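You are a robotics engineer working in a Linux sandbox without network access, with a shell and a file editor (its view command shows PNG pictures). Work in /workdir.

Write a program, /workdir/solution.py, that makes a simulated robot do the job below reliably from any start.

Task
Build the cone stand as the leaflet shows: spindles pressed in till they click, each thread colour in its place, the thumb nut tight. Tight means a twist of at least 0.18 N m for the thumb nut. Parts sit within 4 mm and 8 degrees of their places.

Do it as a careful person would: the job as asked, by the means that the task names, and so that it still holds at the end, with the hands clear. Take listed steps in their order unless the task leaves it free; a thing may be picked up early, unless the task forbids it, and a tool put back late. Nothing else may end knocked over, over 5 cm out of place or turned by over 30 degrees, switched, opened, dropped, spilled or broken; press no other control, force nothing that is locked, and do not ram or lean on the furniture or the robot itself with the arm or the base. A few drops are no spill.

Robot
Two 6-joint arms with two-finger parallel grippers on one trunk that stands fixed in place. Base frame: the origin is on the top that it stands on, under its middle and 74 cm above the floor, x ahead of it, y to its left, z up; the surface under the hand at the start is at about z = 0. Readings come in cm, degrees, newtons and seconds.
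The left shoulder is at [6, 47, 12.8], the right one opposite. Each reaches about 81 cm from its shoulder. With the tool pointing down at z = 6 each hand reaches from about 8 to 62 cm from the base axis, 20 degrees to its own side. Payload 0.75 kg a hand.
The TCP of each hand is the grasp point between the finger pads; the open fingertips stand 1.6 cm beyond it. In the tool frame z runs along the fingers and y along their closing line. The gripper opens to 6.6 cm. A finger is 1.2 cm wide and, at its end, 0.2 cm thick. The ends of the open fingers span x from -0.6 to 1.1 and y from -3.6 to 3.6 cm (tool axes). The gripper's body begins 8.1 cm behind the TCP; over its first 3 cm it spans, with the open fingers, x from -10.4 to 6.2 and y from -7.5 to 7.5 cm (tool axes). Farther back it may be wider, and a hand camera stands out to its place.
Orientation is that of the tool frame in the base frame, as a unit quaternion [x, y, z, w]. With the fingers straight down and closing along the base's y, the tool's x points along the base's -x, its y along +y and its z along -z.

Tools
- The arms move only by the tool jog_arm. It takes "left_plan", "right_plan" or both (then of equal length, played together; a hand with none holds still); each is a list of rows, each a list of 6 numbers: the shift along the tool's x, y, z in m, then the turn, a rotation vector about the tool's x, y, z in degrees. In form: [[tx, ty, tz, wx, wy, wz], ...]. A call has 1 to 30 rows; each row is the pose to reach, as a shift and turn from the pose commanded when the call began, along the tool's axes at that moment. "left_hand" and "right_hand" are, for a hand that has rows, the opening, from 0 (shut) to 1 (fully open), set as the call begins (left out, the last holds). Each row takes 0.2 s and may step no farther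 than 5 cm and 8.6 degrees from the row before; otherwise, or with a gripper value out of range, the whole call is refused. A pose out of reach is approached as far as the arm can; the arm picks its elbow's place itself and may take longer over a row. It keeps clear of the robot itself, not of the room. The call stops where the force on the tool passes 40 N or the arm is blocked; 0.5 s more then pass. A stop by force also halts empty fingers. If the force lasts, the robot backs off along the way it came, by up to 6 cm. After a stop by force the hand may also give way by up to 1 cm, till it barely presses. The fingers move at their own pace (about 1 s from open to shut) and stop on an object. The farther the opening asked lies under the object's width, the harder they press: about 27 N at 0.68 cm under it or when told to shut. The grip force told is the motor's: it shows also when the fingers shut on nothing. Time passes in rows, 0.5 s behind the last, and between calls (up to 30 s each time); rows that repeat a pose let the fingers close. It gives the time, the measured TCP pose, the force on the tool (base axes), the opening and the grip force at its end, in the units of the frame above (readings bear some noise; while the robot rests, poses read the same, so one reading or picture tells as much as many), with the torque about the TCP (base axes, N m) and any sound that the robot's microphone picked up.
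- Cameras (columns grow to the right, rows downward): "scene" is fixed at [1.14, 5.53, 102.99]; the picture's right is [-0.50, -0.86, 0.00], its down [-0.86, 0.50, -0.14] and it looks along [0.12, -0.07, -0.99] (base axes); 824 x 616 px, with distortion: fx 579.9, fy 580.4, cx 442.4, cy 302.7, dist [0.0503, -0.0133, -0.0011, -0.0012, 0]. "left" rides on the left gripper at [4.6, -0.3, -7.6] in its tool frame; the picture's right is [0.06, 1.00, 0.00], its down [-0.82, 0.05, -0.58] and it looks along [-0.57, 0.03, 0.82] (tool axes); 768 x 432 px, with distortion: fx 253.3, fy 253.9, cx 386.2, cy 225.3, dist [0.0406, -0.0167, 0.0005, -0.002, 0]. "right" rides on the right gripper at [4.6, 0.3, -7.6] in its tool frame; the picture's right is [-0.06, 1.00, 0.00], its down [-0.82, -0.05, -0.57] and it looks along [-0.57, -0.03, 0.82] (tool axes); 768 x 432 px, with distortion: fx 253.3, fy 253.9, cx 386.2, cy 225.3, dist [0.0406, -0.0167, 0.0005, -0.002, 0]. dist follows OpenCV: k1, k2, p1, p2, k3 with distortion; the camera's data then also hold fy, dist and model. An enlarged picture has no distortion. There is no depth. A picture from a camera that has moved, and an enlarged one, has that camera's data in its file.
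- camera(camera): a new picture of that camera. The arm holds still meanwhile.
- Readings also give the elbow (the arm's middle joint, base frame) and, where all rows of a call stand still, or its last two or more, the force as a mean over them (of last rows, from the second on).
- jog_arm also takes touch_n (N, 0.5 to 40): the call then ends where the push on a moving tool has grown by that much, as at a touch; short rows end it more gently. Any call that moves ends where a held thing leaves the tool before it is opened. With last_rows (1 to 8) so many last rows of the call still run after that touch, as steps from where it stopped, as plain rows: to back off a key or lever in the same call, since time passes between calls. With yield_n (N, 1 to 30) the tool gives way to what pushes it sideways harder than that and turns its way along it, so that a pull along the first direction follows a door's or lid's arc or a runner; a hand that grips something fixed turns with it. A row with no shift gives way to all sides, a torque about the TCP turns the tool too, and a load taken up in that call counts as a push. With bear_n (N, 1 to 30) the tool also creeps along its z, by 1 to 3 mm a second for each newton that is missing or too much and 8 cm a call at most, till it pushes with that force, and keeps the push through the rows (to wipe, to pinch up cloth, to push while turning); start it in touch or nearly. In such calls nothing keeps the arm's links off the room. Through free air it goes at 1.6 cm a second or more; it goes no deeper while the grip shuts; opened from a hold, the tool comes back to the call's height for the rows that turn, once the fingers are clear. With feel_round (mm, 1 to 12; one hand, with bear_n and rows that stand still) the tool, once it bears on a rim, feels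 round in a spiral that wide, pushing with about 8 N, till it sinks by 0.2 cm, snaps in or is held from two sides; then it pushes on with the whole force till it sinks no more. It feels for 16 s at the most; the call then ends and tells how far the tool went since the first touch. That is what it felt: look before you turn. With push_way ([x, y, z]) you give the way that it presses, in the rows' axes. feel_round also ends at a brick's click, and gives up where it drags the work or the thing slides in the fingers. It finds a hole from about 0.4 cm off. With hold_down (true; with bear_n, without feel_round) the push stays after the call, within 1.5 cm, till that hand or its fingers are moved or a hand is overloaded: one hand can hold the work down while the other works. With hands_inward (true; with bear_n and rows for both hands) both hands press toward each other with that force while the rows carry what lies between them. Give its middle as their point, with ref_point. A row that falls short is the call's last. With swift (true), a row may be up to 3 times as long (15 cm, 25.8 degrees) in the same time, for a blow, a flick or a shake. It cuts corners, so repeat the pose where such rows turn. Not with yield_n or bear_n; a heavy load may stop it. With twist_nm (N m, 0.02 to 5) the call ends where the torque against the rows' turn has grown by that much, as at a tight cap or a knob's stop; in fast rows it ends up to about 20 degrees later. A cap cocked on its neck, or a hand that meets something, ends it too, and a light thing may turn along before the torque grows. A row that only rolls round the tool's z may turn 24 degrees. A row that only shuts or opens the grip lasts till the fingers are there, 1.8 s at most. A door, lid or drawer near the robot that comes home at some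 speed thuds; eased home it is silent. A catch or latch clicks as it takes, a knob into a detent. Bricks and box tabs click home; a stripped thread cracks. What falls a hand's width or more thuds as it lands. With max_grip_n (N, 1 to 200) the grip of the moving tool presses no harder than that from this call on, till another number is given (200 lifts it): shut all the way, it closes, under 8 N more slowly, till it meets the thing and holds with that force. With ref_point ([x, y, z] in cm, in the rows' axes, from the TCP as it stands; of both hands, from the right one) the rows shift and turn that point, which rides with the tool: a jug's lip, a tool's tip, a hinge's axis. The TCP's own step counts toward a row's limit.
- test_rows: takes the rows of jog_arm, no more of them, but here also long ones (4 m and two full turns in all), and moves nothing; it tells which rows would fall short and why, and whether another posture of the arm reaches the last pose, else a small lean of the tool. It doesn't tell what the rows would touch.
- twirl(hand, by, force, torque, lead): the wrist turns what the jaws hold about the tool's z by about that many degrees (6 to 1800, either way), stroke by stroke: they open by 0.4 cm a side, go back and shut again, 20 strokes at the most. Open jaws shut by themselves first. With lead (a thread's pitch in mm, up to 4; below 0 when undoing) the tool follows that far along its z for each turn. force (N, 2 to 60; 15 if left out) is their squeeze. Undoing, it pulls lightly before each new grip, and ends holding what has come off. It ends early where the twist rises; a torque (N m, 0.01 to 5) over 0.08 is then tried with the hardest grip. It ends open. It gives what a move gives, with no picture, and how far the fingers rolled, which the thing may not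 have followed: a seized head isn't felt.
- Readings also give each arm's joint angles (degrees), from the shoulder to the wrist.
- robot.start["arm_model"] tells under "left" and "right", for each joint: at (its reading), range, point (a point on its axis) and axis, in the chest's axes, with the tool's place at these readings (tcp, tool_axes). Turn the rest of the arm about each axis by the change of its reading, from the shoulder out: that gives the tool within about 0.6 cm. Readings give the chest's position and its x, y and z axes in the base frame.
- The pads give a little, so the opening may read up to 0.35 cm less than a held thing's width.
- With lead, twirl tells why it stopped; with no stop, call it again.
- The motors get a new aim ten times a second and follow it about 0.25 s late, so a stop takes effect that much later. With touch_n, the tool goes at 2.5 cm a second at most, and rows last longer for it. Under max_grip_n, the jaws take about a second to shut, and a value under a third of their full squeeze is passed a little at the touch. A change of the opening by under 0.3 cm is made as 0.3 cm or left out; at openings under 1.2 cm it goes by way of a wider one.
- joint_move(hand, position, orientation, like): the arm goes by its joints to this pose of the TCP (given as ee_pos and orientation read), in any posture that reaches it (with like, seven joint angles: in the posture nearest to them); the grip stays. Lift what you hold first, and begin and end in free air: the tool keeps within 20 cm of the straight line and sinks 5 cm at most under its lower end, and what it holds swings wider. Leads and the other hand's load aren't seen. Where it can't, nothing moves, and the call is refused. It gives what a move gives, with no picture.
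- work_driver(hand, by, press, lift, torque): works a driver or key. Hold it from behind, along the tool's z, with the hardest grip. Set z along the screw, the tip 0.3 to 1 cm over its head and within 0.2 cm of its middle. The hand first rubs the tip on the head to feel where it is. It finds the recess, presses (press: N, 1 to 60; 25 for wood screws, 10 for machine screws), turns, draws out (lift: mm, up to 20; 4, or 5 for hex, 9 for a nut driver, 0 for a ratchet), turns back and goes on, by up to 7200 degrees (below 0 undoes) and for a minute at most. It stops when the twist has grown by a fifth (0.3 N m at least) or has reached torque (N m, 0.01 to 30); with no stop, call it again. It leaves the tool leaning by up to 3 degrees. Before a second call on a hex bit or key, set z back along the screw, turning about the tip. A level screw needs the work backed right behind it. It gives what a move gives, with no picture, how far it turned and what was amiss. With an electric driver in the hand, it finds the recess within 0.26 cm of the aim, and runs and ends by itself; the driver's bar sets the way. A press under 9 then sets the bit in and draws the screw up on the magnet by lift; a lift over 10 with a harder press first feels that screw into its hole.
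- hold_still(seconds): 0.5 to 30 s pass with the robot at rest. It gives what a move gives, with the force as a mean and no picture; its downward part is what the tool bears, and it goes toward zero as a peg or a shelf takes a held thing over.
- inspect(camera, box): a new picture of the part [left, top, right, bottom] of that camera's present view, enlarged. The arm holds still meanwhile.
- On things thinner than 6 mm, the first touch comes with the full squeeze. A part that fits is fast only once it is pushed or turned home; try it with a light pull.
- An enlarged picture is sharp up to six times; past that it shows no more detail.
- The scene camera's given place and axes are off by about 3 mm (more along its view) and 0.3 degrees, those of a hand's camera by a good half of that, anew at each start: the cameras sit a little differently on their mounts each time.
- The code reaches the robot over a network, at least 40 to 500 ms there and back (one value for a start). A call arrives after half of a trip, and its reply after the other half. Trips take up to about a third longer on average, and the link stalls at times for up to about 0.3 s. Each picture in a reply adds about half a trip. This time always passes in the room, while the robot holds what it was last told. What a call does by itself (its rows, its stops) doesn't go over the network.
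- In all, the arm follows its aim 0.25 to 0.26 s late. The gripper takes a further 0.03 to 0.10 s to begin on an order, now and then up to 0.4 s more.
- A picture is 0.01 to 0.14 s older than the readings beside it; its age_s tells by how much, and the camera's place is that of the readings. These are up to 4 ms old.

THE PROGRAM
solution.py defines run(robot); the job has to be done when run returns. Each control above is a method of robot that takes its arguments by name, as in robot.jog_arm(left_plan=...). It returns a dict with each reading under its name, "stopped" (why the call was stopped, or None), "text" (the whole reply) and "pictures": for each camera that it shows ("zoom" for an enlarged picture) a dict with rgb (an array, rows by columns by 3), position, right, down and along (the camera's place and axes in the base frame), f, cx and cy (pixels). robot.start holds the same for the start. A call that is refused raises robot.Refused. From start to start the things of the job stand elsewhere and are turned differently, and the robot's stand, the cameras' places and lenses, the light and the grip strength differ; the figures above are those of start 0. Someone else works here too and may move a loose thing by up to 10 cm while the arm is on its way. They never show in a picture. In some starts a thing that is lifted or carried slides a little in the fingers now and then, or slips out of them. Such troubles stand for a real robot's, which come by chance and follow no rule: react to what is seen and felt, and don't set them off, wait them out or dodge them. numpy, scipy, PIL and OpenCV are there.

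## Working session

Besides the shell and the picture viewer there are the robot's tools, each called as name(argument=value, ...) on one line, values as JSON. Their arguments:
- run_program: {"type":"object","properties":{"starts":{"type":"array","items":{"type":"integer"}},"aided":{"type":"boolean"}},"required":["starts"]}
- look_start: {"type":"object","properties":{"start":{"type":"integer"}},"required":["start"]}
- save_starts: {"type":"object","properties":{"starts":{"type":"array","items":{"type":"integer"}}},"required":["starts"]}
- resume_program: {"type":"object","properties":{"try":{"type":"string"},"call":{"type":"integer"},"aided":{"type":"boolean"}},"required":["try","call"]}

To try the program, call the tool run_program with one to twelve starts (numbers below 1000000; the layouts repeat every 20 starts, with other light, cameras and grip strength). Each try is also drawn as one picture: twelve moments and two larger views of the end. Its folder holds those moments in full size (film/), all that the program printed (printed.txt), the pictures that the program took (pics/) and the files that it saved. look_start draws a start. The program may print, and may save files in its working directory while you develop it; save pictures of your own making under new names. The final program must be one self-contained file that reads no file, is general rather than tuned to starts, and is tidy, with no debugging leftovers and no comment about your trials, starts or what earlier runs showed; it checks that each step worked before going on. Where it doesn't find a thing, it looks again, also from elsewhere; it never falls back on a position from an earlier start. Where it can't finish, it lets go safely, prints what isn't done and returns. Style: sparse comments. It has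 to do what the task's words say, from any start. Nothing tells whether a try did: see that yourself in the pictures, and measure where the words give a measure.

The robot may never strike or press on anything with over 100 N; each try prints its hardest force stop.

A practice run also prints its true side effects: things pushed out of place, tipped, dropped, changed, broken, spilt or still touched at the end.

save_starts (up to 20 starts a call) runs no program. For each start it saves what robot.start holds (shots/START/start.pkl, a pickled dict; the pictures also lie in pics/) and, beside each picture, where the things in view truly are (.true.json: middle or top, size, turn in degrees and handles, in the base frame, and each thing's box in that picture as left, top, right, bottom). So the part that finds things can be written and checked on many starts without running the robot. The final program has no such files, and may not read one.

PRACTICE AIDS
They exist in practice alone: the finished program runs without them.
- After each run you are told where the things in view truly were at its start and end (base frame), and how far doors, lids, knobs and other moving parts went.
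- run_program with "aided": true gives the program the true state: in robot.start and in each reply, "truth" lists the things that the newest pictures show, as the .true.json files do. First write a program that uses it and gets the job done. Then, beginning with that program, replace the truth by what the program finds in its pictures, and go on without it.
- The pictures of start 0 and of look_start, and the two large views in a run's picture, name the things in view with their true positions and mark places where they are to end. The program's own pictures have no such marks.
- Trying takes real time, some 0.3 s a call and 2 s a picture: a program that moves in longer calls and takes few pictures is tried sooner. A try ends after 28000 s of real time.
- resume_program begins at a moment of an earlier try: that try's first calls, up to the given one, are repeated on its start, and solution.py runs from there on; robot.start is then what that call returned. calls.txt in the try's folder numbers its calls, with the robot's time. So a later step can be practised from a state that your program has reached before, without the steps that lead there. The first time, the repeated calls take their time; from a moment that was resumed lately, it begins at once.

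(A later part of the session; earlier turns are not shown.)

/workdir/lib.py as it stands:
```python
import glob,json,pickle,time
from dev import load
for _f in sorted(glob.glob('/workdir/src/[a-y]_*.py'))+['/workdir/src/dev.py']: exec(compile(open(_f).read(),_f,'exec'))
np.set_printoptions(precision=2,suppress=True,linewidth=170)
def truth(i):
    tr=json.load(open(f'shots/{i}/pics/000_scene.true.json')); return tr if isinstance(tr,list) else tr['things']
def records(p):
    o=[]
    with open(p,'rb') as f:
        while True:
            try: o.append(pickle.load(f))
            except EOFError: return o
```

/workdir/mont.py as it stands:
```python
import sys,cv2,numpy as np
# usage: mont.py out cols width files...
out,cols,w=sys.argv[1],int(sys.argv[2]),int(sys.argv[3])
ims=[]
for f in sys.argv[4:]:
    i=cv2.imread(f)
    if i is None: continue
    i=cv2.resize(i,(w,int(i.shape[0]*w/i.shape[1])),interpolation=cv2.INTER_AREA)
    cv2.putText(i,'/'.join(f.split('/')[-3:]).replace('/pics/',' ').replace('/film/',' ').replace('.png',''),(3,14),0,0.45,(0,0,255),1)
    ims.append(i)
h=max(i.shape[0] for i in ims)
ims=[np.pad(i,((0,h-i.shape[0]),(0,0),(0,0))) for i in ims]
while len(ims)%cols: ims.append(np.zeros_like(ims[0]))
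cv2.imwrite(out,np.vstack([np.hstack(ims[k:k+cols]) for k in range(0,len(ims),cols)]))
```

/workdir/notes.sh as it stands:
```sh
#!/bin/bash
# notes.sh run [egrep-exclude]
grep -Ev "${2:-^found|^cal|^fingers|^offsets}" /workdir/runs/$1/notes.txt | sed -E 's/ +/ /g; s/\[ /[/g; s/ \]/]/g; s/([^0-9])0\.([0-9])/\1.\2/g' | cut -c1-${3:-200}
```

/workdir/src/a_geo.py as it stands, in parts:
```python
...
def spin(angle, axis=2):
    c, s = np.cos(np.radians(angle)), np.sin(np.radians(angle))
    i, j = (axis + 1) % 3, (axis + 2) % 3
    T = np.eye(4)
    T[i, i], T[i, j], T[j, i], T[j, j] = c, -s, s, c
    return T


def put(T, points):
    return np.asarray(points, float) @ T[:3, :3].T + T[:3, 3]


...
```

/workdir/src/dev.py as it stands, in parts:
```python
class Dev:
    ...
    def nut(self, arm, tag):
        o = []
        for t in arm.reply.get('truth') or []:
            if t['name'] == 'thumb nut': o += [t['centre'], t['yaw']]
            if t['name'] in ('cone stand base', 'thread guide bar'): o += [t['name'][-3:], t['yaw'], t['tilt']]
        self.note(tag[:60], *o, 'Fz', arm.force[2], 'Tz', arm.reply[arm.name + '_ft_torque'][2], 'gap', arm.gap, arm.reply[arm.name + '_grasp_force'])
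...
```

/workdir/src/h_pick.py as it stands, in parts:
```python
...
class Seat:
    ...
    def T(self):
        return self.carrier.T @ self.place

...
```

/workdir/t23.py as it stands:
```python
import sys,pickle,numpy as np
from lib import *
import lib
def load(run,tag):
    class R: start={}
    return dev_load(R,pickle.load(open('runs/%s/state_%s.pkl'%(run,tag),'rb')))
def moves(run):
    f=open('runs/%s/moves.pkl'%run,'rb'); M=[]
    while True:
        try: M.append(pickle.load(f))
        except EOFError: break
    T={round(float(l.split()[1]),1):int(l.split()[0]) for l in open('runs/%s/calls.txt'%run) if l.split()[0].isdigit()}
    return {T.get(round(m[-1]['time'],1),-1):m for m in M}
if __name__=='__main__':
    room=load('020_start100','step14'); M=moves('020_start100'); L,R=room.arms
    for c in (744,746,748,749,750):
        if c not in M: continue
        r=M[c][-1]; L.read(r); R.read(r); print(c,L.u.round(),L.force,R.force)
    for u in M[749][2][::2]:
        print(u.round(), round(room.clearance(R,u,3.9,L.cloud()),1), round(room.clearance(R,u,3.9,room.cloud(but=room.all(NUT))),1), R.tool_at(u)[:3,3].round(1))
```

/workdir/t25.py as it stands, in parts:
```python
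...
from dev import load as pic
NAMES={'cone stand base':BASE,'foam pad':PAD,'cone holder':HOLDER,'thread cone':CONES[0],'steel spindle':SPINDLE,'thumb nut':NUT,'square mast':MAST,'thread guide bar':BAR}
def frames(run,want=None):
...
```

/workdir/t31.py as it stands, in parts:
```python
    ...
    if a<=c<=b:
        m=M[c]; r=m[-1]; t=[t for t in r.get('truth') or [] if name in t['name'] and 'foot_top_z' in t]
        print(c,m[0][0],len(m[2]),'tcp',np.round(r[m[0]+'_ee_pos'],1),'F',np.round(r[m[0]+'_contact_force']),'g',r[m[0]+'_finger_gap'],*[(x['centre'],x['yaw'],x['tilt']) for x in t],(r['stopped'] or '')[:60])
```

```bash
cd /workdir && ./notes.sh 022_start106 '^found|^cal|^fingers|^offsets|^  trim|gauge|^watch' 130 | sed -n '/^plan guide/,$p' | awk '/^ sunk/{printf "%s%s ", $2,$3$4; s=1; next} {if(s)print ""; s=0; print}' | head -48
```

```text
plan guide bar right 4.79 4.8 tilt 28. at [0. 0. 1.17] [73.35 31.2 89.62 29.41 69.62 -118.67]
explore [1.15 3.]
 explored 11 4
locate guide bar [.73 .81 .54 .72 .54] moved [-.19 .08 .11] z .71 tilt 0.
 at [-.04 .01 .06] F [.4 2.1 .5]
grip guide bar 2.5 2.6 [.03 -.13 -.06] 32.9
lined guide bar [0. .66 .74] [.5 -.47 .58] [1.21 -.4 -.14] release 0.
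.15[-.03-0.] .15[-.05-.08] .16[.08-.22] 
lined guide bar [0. .74 .77] [.24 -.2 .07] [-.13 .63 .32] release 0.
.02[-0.-.07] .03[-.01-.14] .05[.05-.25] 
lined guide bar [0. .77 .72] [.15 -.12 -.06] [.32 -.72 -.64] release 0.
-0.[.05-.04] .02[-.06-.12] .01[.21-.04] 
lined guide bar [0. .89 .7] [-.07 .21 -.05] [-.41 .28 -.91] release 0.
.09[-.01.03] .1[.06-.1] .1[.18.09] 
lined guide bar [0. .9 .93] [-.15 1.57 -.09] [.87 -1.08 -1.08] release 0.
.26[.090.] .25[.01.02] .25[-.04.16] 
lined guide bar [0. .93 .93] [-0. 0. .02] [.55 -.33 -.77] release 0.
.16[.06-.11] .2[.16.03] .17[-.08.11] 
lined guide bar [0. .89 .88] [.04 -.02 -.08] [-.58 .18 -.23] release 0.
.12[.03-.07] -.05[-.06.12] .11[-.12-.13] 
TROUBLE Unfit('the guide bar does not go in') call 386
TROUBLE Trouble('there is no place for the guide bar') call 386
lined guide bar [0. .94 .9] [.36 .64 .27] [.19 -2.08 -.93] release 0.
.22[.06-.03] .23[.07-0.] .25[.02-.05] 
lined guide bar [0. .87 .87] [.17 -.13 -.15] [-.57 -.19 -.35] release 0.
.14[.03-.02] .16[-.08-.05] .16[.07-.03] 
lined guide bar [0. .86 .91] [-.12 -.18 .12] [-.56 -.73 1.13] release 0.
-1.16[-.02-.13] 
 is in .87 -1.43 [.02 -.13] 1.82
-.05[-.09-.15] -.06[.11-.04] -1.14[.04-.1] 
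 is in .9 -1.01 [-.01 .03] .96
-.97[.06-.01] 
SEATED? guide bar .9 [.01 .02 .2] [.6 -4.26 1.27]
 TRUE thread guide bar [27.4, -2.5, 23.5] -90. 5 [22.3, 24.6]
STATE step13 call 484 time 885.9
refresh spindle .72 [8.26 5.79 .01]
plan thumb nut left 2.11 4.8 tilt 35. at [0. 0. 1.45] [-53.91 17.49 115.1 48.79 28.82 -76.47]
locate thumb nut [.87 .94 1. .54 1.] moved [.48 .05 .13] z .73 tilt .03
 at [0. -.05 -.02] F [-2.6 2.2 2.]
grip thumb nut 2.43 2.6 [-.08 -.07 .09] 32.4
 !! left call 496 heard: thud
DROPPED thumb nut 5 [41.43 13.61 20.34] call 497
TROUBLE Lost('the thumb nut is not where it was') call 497
 TRUE trouble thumb nut [38.8, 14.5, 1.4] -64. 0 [.6, 2.1]
STATE lost497 call 497 time 913.2
refresh spindle .68 [20.33 12.69 .01]
refresh cone holder .19 [-.44 5.29 -.33]
again thumb nut 1.5 1 [.73 .44] .73 [40.88 14.59 1.33] [-0. 0. 1.] 1.
```

```bash
cd /workdir && cat > t33.py <<'E'
from t23 import *
run,a,b=sys.argv[1],int(sys.argv[2]),int(sys.argv[3]); M=moves(run); last=None
for c in sorted(M):
    if a<=c<=b:
        m=M[c]; r=m[-1]; T={t['name']:t for t in r.get('truth') or [] if 'foot_top_z' in t}
        B,S,P=T.get('thread guide bar'),T.get('square mast'),T.get('cone stand base')
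        if B and S and P and m[0]==sys.argv[4]:
            hole=np.array(B['centre'])+put(spin(B['yaw']+90),(3.0,0,0))
            foot=np.array(P['centre'])+put(spin(P['yaw']+90),(4.7,0,0)); foot[2]=2.6; top=foot+(np.array(S['centre'])-foot)*2
            print(c,len(m[2]),'hole',hole.round(2),B['yaw'],B['tilt'],'top',top.round(1),S['yaw'],S['tilt'],'d',(hole-top).round(1),'F',np.round(r[m[0]+'_contact_force']))
E
python3 t33.py 022_start106 195 250 right; ls runs/022_start106 | grep -i guidebar | head -30 | tr '\n' ' '
```

```text
196 4 hole [ 9.2 -2.2  1.2] 90.0 0 top [30.7 -2.2 25.8] -90.0 0 d [-21.5   0.  -24.6] F [0. 1. 2.]
197 2 hole [ 9.2 -2.2  1.2] 90.0 0 top [30.7 -2.2 25.8] -90.0 0 d [-21.5   0.  -24.6] F [-2. -3.  1.]
198 5 hole [ 9.2 -2.2  1.2] 90.0 0 top [30.7 -2.2 25.8] -90.0 0 d [-21.5   0.  -24.6] F [1. 1. 2.]
199 2 hole [ 9.2 -2.2  1.2] 90.0 0 top [30.7 -2.2 25.8] -90.0 0 d [-21.5   0.  -24.6] F [-1. -2.  3.]
200 2 hole [ 9.2 -2.2  1.2] 90.0 0 top [30.7 -2.2 25.8] -90.0 0 d [-21.5   0.  -24.6] F [-0. -5.  4.]
201 2 hole [ 9.2 -2.2  1.2] 90.0 0 top [30.7 -2.2 25.8] -90.0 0 d [-21.5   0.  -24.6] F [0. 2. 0.]
202 3 hole [ 9.2 -2.1  1.2] 90.0 0 top [30.7 -2.2 25.8] -90.0 0 d [-21.5   0.1 -24.6] F [0. 4. 0.]
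203 6 hole [ 9.2 -2.   4.2] 90.0 1 top [30.7 -2.2 25.8] -90.0 0 d [-21.5   0.2 -21.6] F [-0. -1. -3.]
204 30 hole [19.46 -1.5  31.2 ] -3.0 21 top [30.7 -2.2 25.8] -90.0 0 d [-11.2   0.7   5.4] F [2. 3. 1.]
205 20 hole [30.7 -2.  27.8] -90.0 2 top [30.7 -2.2 25.8] -90.0 0 d [-0.   0.2  2. ] F [-0.  2.  1.]
211 3 hole [30.8  -1.35 26.9 ] -89.0 1 top [30.7 -2.2 25.8] -90.0 0 d [0.1 0.9 1.1] F [3. 8. 4.]
212 2 hole [30.9  -1.45 26.8 ] -89.0 1 top [30.7 -2.2 25.8] -90.0 0 d [0.2 0.8 1. ] F [0. 1. 2.]
213 2 hole [30.9 -1.5 26.4] -90.0 2 top [30.7 -2.2 25.8] -90.0 0 d [0.2 0.7 0.6] F [0. 3. 2.]
214 2 hole [30.9 -1.6 26.3] -90.0 2 top [30.7 -2.2 25.8] -90.0 0 d [0.2 0.6 0.5] F [-3. -6. -1.]
215 2 hole [30.9 -1.5 26.3] -90.0 2 top [30.7 -2.2 25.8] -90.0 0 d [0.2 0.7 0.5] F [-3. -6. -0.]
216 2 hole [30.9 -1.4 26.3] -90.0 1 top [30.7 -2.2 25.8] -90.0 0 d [0.2 0.8 0.5] F [1. 4. 1.]
217 2 hole [30.9 -1.5 26.7] -90.0 1 top [30.7 -2.2 25.8] -90.0 0 d [0.2 0.7 0.9] F [ 1.  3. -0.]
218 2 hole [30.7  -1.35 26.4 ] -89.0 1 top [30.7 -2.2 25.8] -90.0 0 d [-0.   0.9  0.6] F [1. 5. 2.]
219 2 hole [30.9 -1.4 26.3] -90.0 1 top [30.9 -2.2 25.8] -90.0 0 d [0.  0.8 0.5] F [2. 5. 4.]
220 2 hole [30.8 -1.5 26.3] -90.0 1 top [30.7 -2.4 25.8] -90.0 0 d [0.1 0.9 0.5] F [-1. -2.  1.]
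221 2 hole [30.8  -1.35 26.7 ] -89.0 0 top [30.7 -2.2 25.8] -90.0 0 d [0.1 0.9 0.9] F [2. 5. 1.]
222 2 hole [30.8  -1.35 26.8 ] -89.0 0 top [30.7 -2.2 25.8] -90.0 0 d [0.1 0.9 1. ] F [0. 3. 2.]
223 2 hole [30.8 -1.8 26.4] -90.0 2 top [30.7 -2.2 25.8] -90.0 0 d [0.1 0.4 0.6] F [-3. -7. -5.]
224 2 hole [30.9 -1.4 26.3] -90.0 1 top [30.7 -2.2 25.8] -90.0 0 d [0.2 0.8 0.5] F [-3. -6. -3.]
225 2 hole [31.  -1.4 26.3] -90.0 1 top [30.7 -2.2 25.8] -90.0 0 d [0.3 0.8 0.5] F [2. 4. 6.]
226 2 hole [31.  -1.7 26.3] -90.0 2 top [30.7 -2.4 25.8] -90.0 1 d [0.3 0.7 0.5] F [-1.  0.  4.]
227 2 hole [30.9  -1.65 27.4 ] -89.0 1 top [30.7 -2.2 25.8] -90.0 0 d [0.2 0.6 1.6] F [2. 5. 2.]
228 3 hole [30.9  -1.55 28.4 ] -89.0 1 top [30.7 -2.2 25.8] -90.0 0 d [0.2 0.7 2.6] F [-2. -7. -5.]
229 2 hole [30.7 -1.4 28.3] -90.0 1 top [30.7 -2.2 25.8] -90.0 0 d [-0.   0.8  2.5] F [-1. -8. -4.]
235 4 hole [31.   -1.25 26.6 ] -89.0 2 top [30.7 -2.2 25.8] -90.0 0 d [0.3 1.  0.8] F [3. 9. 4.]
236 2 hole [30.7 -1.4 26.5] -90.0 2 top [30.7 -2.2 25.8] -90.0 0 d [-0.   0.8  0.7] F [-1. -2. -1.]
237 2 hole [31.1 -0.9 26.2] -90.0 2 top [30.9 -2.  25.8] -90.0 1 d [0.2 1.1 0.4] F [2. 5. 7.]
238 2 hole [30.9 -1.3 26.2] -90.0 2 top [30.7 -2.4 25.8] -90.0 0 d [0.2 1.1 0.4] F [1. 2. 4.]
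239 2 hole [30.9 -1.2 26.2] -90.0 2 top [30.7 -2.4 25.8] -90.0 0 d [0.2 1.2 0.4] F [-0.  0.  6.]
240 2 hole [30.9 -1.1 27. ] -90.0 2 top [30.7 -2.2 25.8] -90.0 0 d [0.2 1.1 1.2] F [3. 6. 1.]
241 2 hole [30.8 -1.3 27. ] -90.0 2 top [30.7 -2.2 25.8] -90.0 0 d [0.1 0.9 1.2] F [-3. -8. -5.]
242 2 hole [30.8 -1.2 27. ] -90.0 2 top [30.7 -2.2 25.8] -90.0 0 d [0.1 1.  1.2] F [-0. -2. -2.]
243 2 hole [30.7 -1.2 26.6] -90.0 2 top [30.7 -2.2 25.8] -90.0 0 d [-0.   1.   0.8] F [-2. -4. -3.]
244 2 hole [30.8 -1.1 26.4] -90.0 2 top [30.7 -2.2 25.8] -90.0 0 d [0.1 1.1 0.6] F [-1. -0.  0.]
245 2 hole [30.8 -1.1 26.2] -90.0 3 top [30.7 -2.2 25.8] -90.0 0 d [0.1 1.1 0.4] F [-0. -1.  2.]
246 2 hole [31.  -1.4 26.2] -90.0 2 top [30.9 -2.4 25.8] -90.0 1 d [0.1 1.  0.4] F [1. 7. 7.]
247 2 hole [30.9 -1.4 26.2] -90.0 2 top [30.7 -2.4 25.8] -90.0 1 d [0.2 1.  0.4] F [-2. -5.  5.]
248 2 hole [30.8  -1.25 26.6 ] -89.0 1 top [30.7 -2.2 25.8] -90.0 0 d [0.1 1.  0.8] F [ 0. -1. -3.]
249 2 hole [31.   -1.15 26.7 ] -89.0 2 top [30.7 -2.2 25.8] -90.0 0 d [0.3 1.1 0.9] F [1. 1. 2.]
250 2 hole [31.   -1.35 26.2 ] -89.0 2 top [30.7 -2.2 25.8] -90.0 0 d [0.3 0.9 0.4] F [-1. -3. -1.]
f026_guidebar_0.jpg f027_gaugeguidebar_0.jpg f027_gaugeguidebar_1.jpg f027_gaugeguidebar_2.jpg f028_gaugeguidebar_0.jpg f028_gaugeguidebar_1.jpg f028_gaugeguidebar_2.jpg f029_gaugeguidebar_0.jpg f029_gaugeguidebar_1.jpg f029_gaugeguidebar_2.jpg f030_gaugeguidebar_0.jpg f030_gaugeguidebar_1.jpg f030_gaugeguidebar_2.jpg f031_gaugeguidebar_0.jpg f031_gaugeguidebar_1.jpg f031_gaugeguidebar_2.jpg f032_gaugeguidebar_0.jpg f032_gaugeguidebar_1.jpg f032_gaugeguidebar_2.jpg f033_gaugeguidebar_0.jpg f033_gaugeguidebar_1.jpg f033_gaugeguidebar_2.jpg f034_gaugeguidebar_0.jpg f034_gaugeguidebar_1.jpg f034_gaugeguidebar_2.jpg f035_gaugeguidebar_0.jpg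 f035_gaugeguidebar_1.jpg f035_gaugeguidebar_2.jpg f036_gaugeguidebar_0.jpg f036_gaugeguidebar_1.jpg 
```

```bash
cd /workdir/runs/022_start106 && python3 ../../mont.py ../../view/a.jpg 3 640 f027_gaugeguidebar_{0,1,2}.jpg f029_gaugeguidebar_{0,1,2}.jpg f034_gaugeguidebar_{0,1,2}.jpg; cd ../..; ./notes.sh 022_start106 '^found|^cal|^fingers|^offsets|^  trim|sunk' 420 | sed -n '/^grip guide/,$p' | head -14
```

```text
grip guide bar 2.5 2.6 [.03 -.13 -.06] 32.9
watch 4.83 [90. 62.]
watch 9.54 [120. 71.]
 gauge base [-.01 0. 0. -0. 0. -.01] mast [-0. 0. 0. -.21 .1 -.08] bar [-.08 .01 -.14 -.06 -.56 .27] cam [.04 -.33 -.06 -.04 -.22 -.01] cam [-.13 .02 .19 -.52 .16 -.24] cam [.29 .41 -.23 .18 .21 -.07] 0/0 0/0 0/0 0/0 74/92 68/73 43/47 54/62 77/103 rough [.08 -.49 -.23 .03 .14 -.22 .36 .29 -.36]
 gauge base [0. -.01 -0. 0. 0. -0.] mast [0. -0. -0. .14 .03 .02] bar [-0. -.01 .01 .01 -.15 -.02] cam [-.02 .05 -.02 -.01 -.02 .03] cam [-.01 .01 .01 -.04 0. -.01] cam [-.02 -0. -.03 .03 -.02 -.02] 0/0 0/0 0/0 6/13 56/81 57/85 35/48 47/57 66/95 rough 
lined guide bar [0. .66 .74] [.5 -.47 .58] [1.21 -.4 -.14] release 0.
watch 3.49 [90. 62.]
watch 7.87 [120. 62.]
 gauge base [-.02 -0. 0. -0. -0. -.01] mast [-0. -0. 0. -.2 -.08 -.04] bar [0. .01 -.02 -.07 .64 .12] cam [.09 -.21 .08 -.05 -.2 -.02] cam [-.18 .06 .14 -.48 .32 -.34] cam [.33 .39 -.13 .18 .04 .13] 0/0 0/1 0/0 0/0 63/83 78/89 47/48 50/57 68/90 rough [.07 -.07 -.08 .01 .24 -.22 .35 .32 -.31]
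 gauge base [0. -0. -0. -0. 0. -0.] mast [0. -0. -0. -.01 .02 .01] bar [0. -0. .01 -.01 .01 -.01] cam [0. -0. -.01 0. -.02 0.] cam [-.01 .01 -0. .01 .01 -.05] cam [0. 0. -.02 -.01 -.01 .04] 0/0 0/1 0/2 0/0 64/81 67/95 40/49 38/51 64/85 rough 
lined guide bar [0. .74 .77] [.24 -.2 .07] [-.13 .63 .32] release 0.
watch 3.22 [119. 63.]
watch 5.05 [60. 71.]
 gauge base [-.04 -.02 0. 0. -0. -.03] mast [-0. -0. 0. .38 .08 -.02] bar [-.01 -.01 -0. .16 -.11 -.01] cam [.06 -.24 .04 .08 -.32 .05] cam [.09 -.07 .05 -.01 -.2 .15] cam [.37 .17 -.33 -.09 .36 -.24] 0/0 0/0 0/0 0/0 78/92 81/84 48/49 67/87 25/40 rough [.02 .09 -.16 .16 .01 -.34 .08 .11 -.34]
```

View /workdir/view/a.jpg

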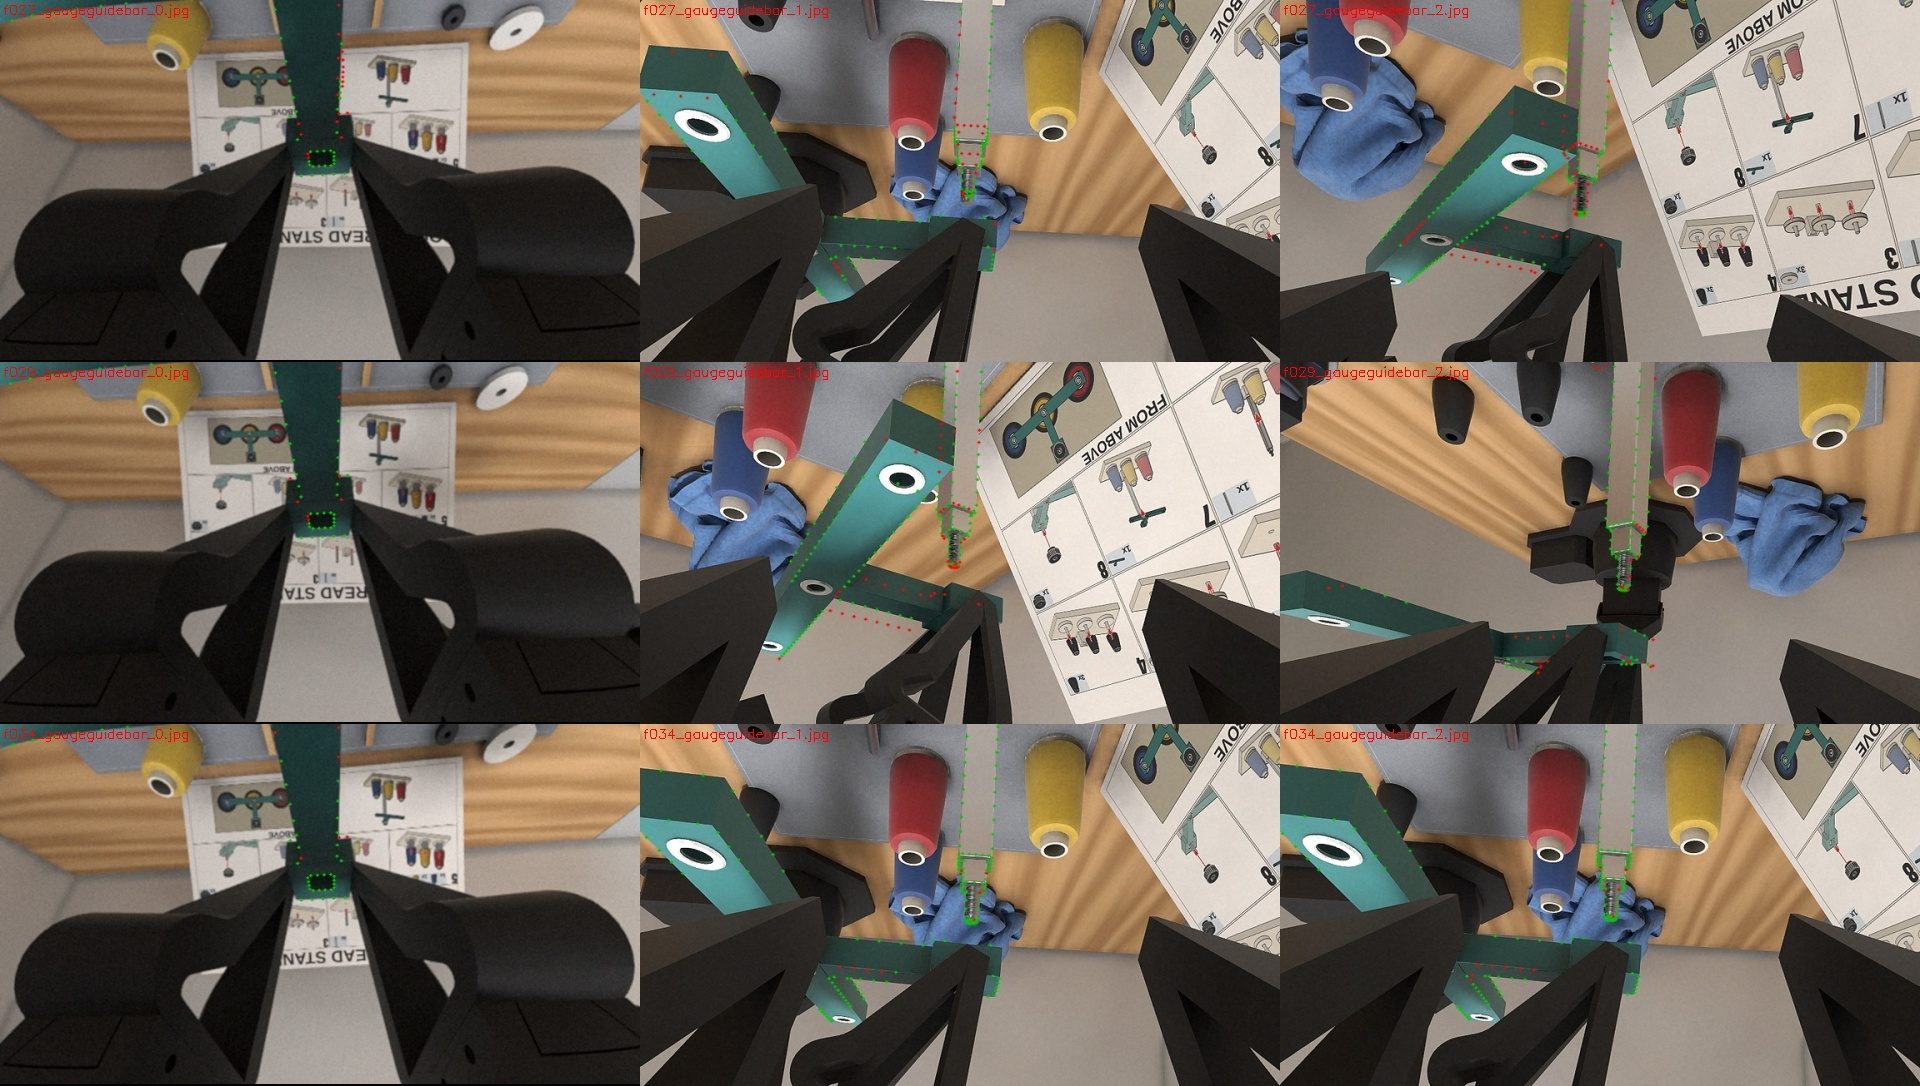

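```bash
cd /workdir && ./notes.sh 022_start116 '^found|^cal|^fingers|^offsets|^  trim|sunk' 420 | sed -n '/^grip guide/,$p' | grep -B1 'is in' | head -12; ls runs/022_start116 | grep -i guidebar | head -30 | tr '\n' ' '; cd runs/022_start116; F=$(ls | grep gaugeguidebar_0 | sed -n '2p;4p;11p' | sed 's/_0.jpg//'); python3 - $F <<'E'
import cv2,sys,numpy as np
rows=[]
for f in sys.argv[1:]:
    a=cv2.imread(f+'_0.jpg'); b=cv2.imread(f+'_1.jpg')
    rows.append(np.hstack([cv2.resize(a[130:250,290:490],(720,432),interpolation=cv2.INTER_CUBIC),b]))
cv2.imwrite('/workdir/view/a.jpg',np.vstack(rows))
E
```

```text
 gauge base [-0. -0. 0. 0. 0. -.01] mast [-0. -0. 0. .03 .05 -.04] bar [0. -.01 0. -.01 .06 -0.] cam [.01 -0. .01 .01 -.01 -.01] cam [-0. 0. -.01 -.02 .01 .02] 0/0 22/22 0/0 51/54 44/56 53/53 rough 
 is in .89 -.87 [.15 .41] 2.79
--
 gauge base [-0. 0. -0. 0. -0. 0.] mast [-0. 0. 0. .01 .01 -.03] bar [.01 0. 0. .02 .08 -.02] cam [0. -0. -0. .01 -.01 -.01] cam [0. .01 -0. .01 -0. -0.] 0/0 22/22 3/9 48/55 47/55 50/54 rough 
 is in .89 -1.08 [.05 .16] 1.15
--
 gauge base [-0. -0. 0. 0. -0. 0.] mast [-0. -0. 0. .08 .01 -0.] bar [.01 -0. -.01 0. .14 -.01] cam [.01 0. .02 -0. 0. -.01] cam [0. 0. -.02 -.01 -0. .02] 0/0 21/22 3/6 47/55 46/54 49/53 rough 
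 is in .89 -1.03 [-.09 .32] 1.22
--
 gauge base [-0. -0. 0. 0. -0. 0.] mast [-0. -0. 0. .01 -0. .01] bar [0. 0. -0. 0. .05 -.01] cam [-0. 0. 0. -0. -.01 .01] cam [0. 0. -0. 0. 0. -.01] 0/0 0/0 1/4 39/45 46/54 88/89 rough 
 is in .94 -.89 [-.03 .34] .26
--
f024_guidebar_0.jpg f025_gaugeguidebar_0.jpg f025_gaugeguidebar_1.jpg f025_gaugeguidebar_2.jpg f026_gaugeguidebar_0.jpg f026_gaugeguidebar_1.jpg f027_gaugeguidebar_0.jpg f027_gaugeguidebar_1.jpg f027_gaugeguidebar_2.jpg f028_gaugeguidebar_0.jpg f028_gaugeguidebar_1.jpg f029_gaugeguidebar_0.jpg f029_gaugeguidebar_1.jpg f029_gaugeguidebar_2.jpg f030_gaugeguidebar_0.jpg f030_gaugeguidebar_1.jpg f031_gaugeguidebar_0.jpg f031_gaugeguidebar_1.jpg f031_gaugeguidebar_2.jpg f032_gaugeguidebar_0.jpg f032_gaugeguidebar_1.jpg f033_gaugeguidebar_0.jpg f033_gaugeguidebar_1.jpg f033_gaugeguidebar_2.jpg f034_gaugeguidebar_0.jpg f034_gaugeguidebar_1.jpg f035_gaugeguidebar_0.jpg f035_gaugeguidebar_1.jpg f036_gaugeguidebar_0.jpg f036_gaugeguidebar_1.jpg Traceback (most recent call last):
  File "<stdin>", line 5, in <module>
    return _nx.concatenate(arrs, 1, dtype=dtype, casting=casting)
           ~~~~~~~~~~~~~~~^^^^^^^^^^^^^^^^^^^^^^^^^^^^^^^^^^^^^^^
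ValueError: all the input array dimensions except for the concatenation axis must match exactly, but along dimension 0, the array at index 0 has size 432 and the array at index 1 has size 435
```

View /workdir/view/a.jpg

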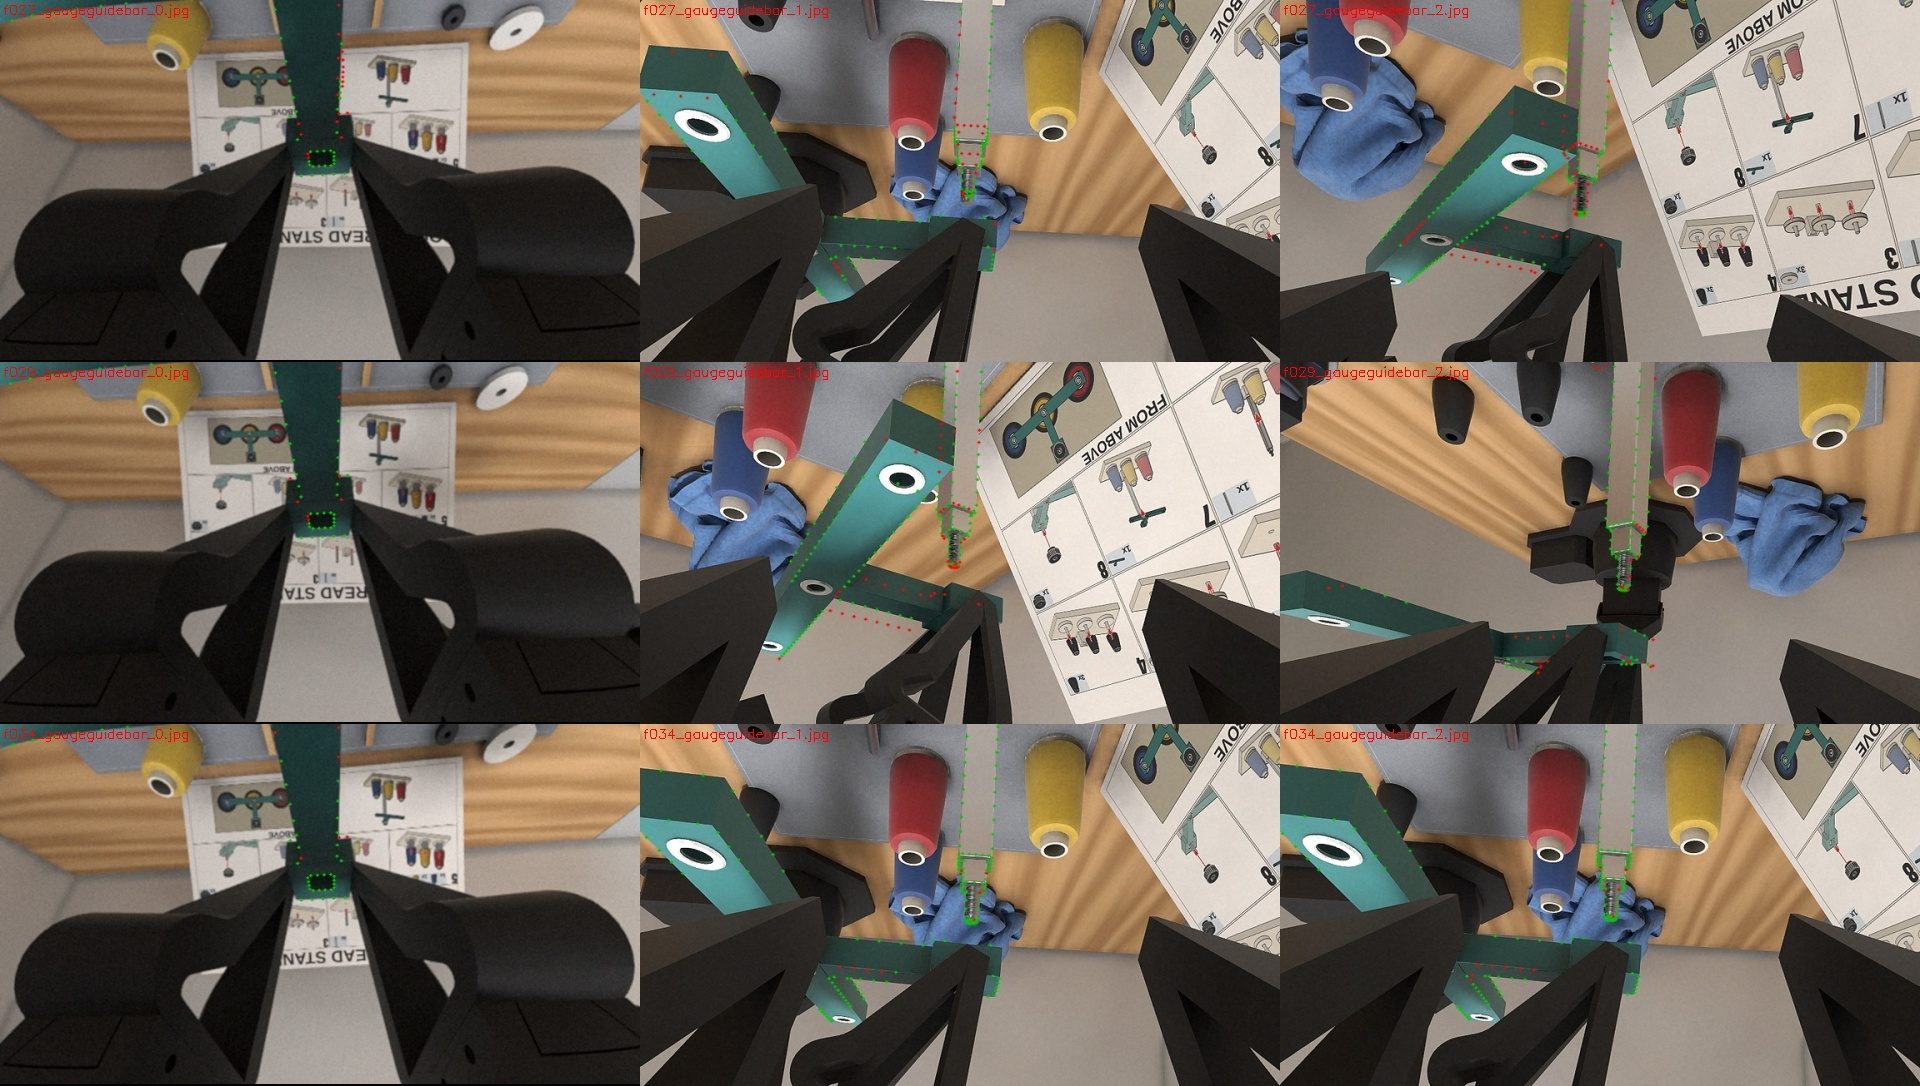

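```bash
cd /workdir/runs/022_start116; python3 - f026_gaugeguidebar f030_gaugeguidebar f035_gaugeguidebar <<'E'
import cv2,sys,numpy as np
rows=[]
for f in sys.argv[1:]:
    a=cv2.imread(f+'_0.jpg'); b=cv2.imread(f+'_1.jpg')
    rows.append(np.hstack([cv2.resize(a[130:250,290:490],(600,360),interpolation=cv2.INTER_CUBIC),cv2.resize(b,(640,360))]))
cv2.imwrite('/workdir/view/a.jpg',np.vstack(rows))
E
cd ../..; python3 t33.py 022_start116 195 250 right | awk 'NR%3==0' | cut -c1-120
```

```text
200 2 hole [30.6 -2.5 25. ] -90.0 1 top [30.7 -2.2 25.8] -90.0 0 d [-0.1 -0.3 -0.8] F [4. 8. 2.]
203 2 hole [30.7 -2.8 24.8] -90.0 1 top [30.7 -2.6 25.8] -90.0 1 d [-0.  -0.2 -1. ] F [-0. -2.  1.]
206 2 hole [30.6 -2.8 25.3] -90.0 2 top [30.7 -2.6 25.8] -90.0 1 d [-0.1 -0.2 -0.5] F [2. 7. 2.]
209 2 hole [30.5 -2.8 24.8] -90.0 1 top [30.7 -2.6 25.8] -90.0 1 d [-0.2 -0.2 -1. ] F [-2. -6. -0.]
212 2 hole [30.6  -2.85 24.8 ] -91.0 1 top [30.7 -2.6 25.8] -90.0 1 d [-0.1 -0.3 -1. ] F [-2. -4.  5.]
215 2 hole [30.6 -2.8 25.5] -90.0 1 top [30.7 -2.6 25.8] -90.0 1 d [-0.1 -0.2 -0.3] F [-3. -7. -3.]
218 2 hole [30.7  -2.75 24.9 ] -91.0 1 top [30.7 -2.4 25.8] -90.0 1 d [-0.  -0.4 -0.9] F [-0.  1.  1.]
221 2 hole [30.7 -2.8 24.7] -90.0 2 top [30.9 -2.6 25.8] -90.0 1 d [-0.2 -0.2 -1.1] F [-0.  2. 10.]
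224 2 hole [30.7  -2.75 25.2 ] -89.0 2 top [30.7 -2.4 25.8] -90.0 1 d [-0.  -0.3 -0.6] F [ 1.  4. -1.]
227 2 hole [30.6 -2.8 24.9] -90.0 2 top [30.7 -2.4 25.8] -90.0 1 d [-0.1 -0.4 -0.9] F [-1. -4. -2.]
230 2 hole [30.6 -2.7 24.7] -90.0 2 top [30.7 -2.6 25.8] -90.0 1 d [-0.1 -0.1 -1.1] F [-1. -5.  2.]
233 2 hole [30.5 -2.8 25.2] -90.0 2 top [30.7 -2.6 25.8] -90.0 1 d [-0.2 -0.2 -0.6] F [1. 0. 1.]
236 2 hole [30.7  -2.85 24.7 ] -91.0 2 top [30.9 -2.6 25.8] -90.0 1 d [-0.2 -0.3 -1.1] F [-2. -4. -1.]
239 2 hole [30.6  -2.85 24.7 ] -91.0 1 top [30.7 -2.6 25.8] -90.0 1 d [-0.1 -0.3 -1.1] F [-0. -1.  6.]
242 2 hole [30.6 -2.6 25. ] -90.0 2 top [30.7 -2.4 25.8] -90.0 1 d [-0.1 -0.2 -0.8] F [-1. -4. -1.]
245 2 hole [30.8  -2.65 24.7 ] -91.0 2 top [30.9 -2.4 25.8] -90.0 1 d [-0.1 -0.3 -1.1] F [ 0. -0.  4.]
248 2 hole [30.6 -2.9 24.8] -90.0 2 top [30.7 -2.6 25.8] -90.0 1 d [-0.1 -0.3 -1. ] F [2. 6. 9.]
```

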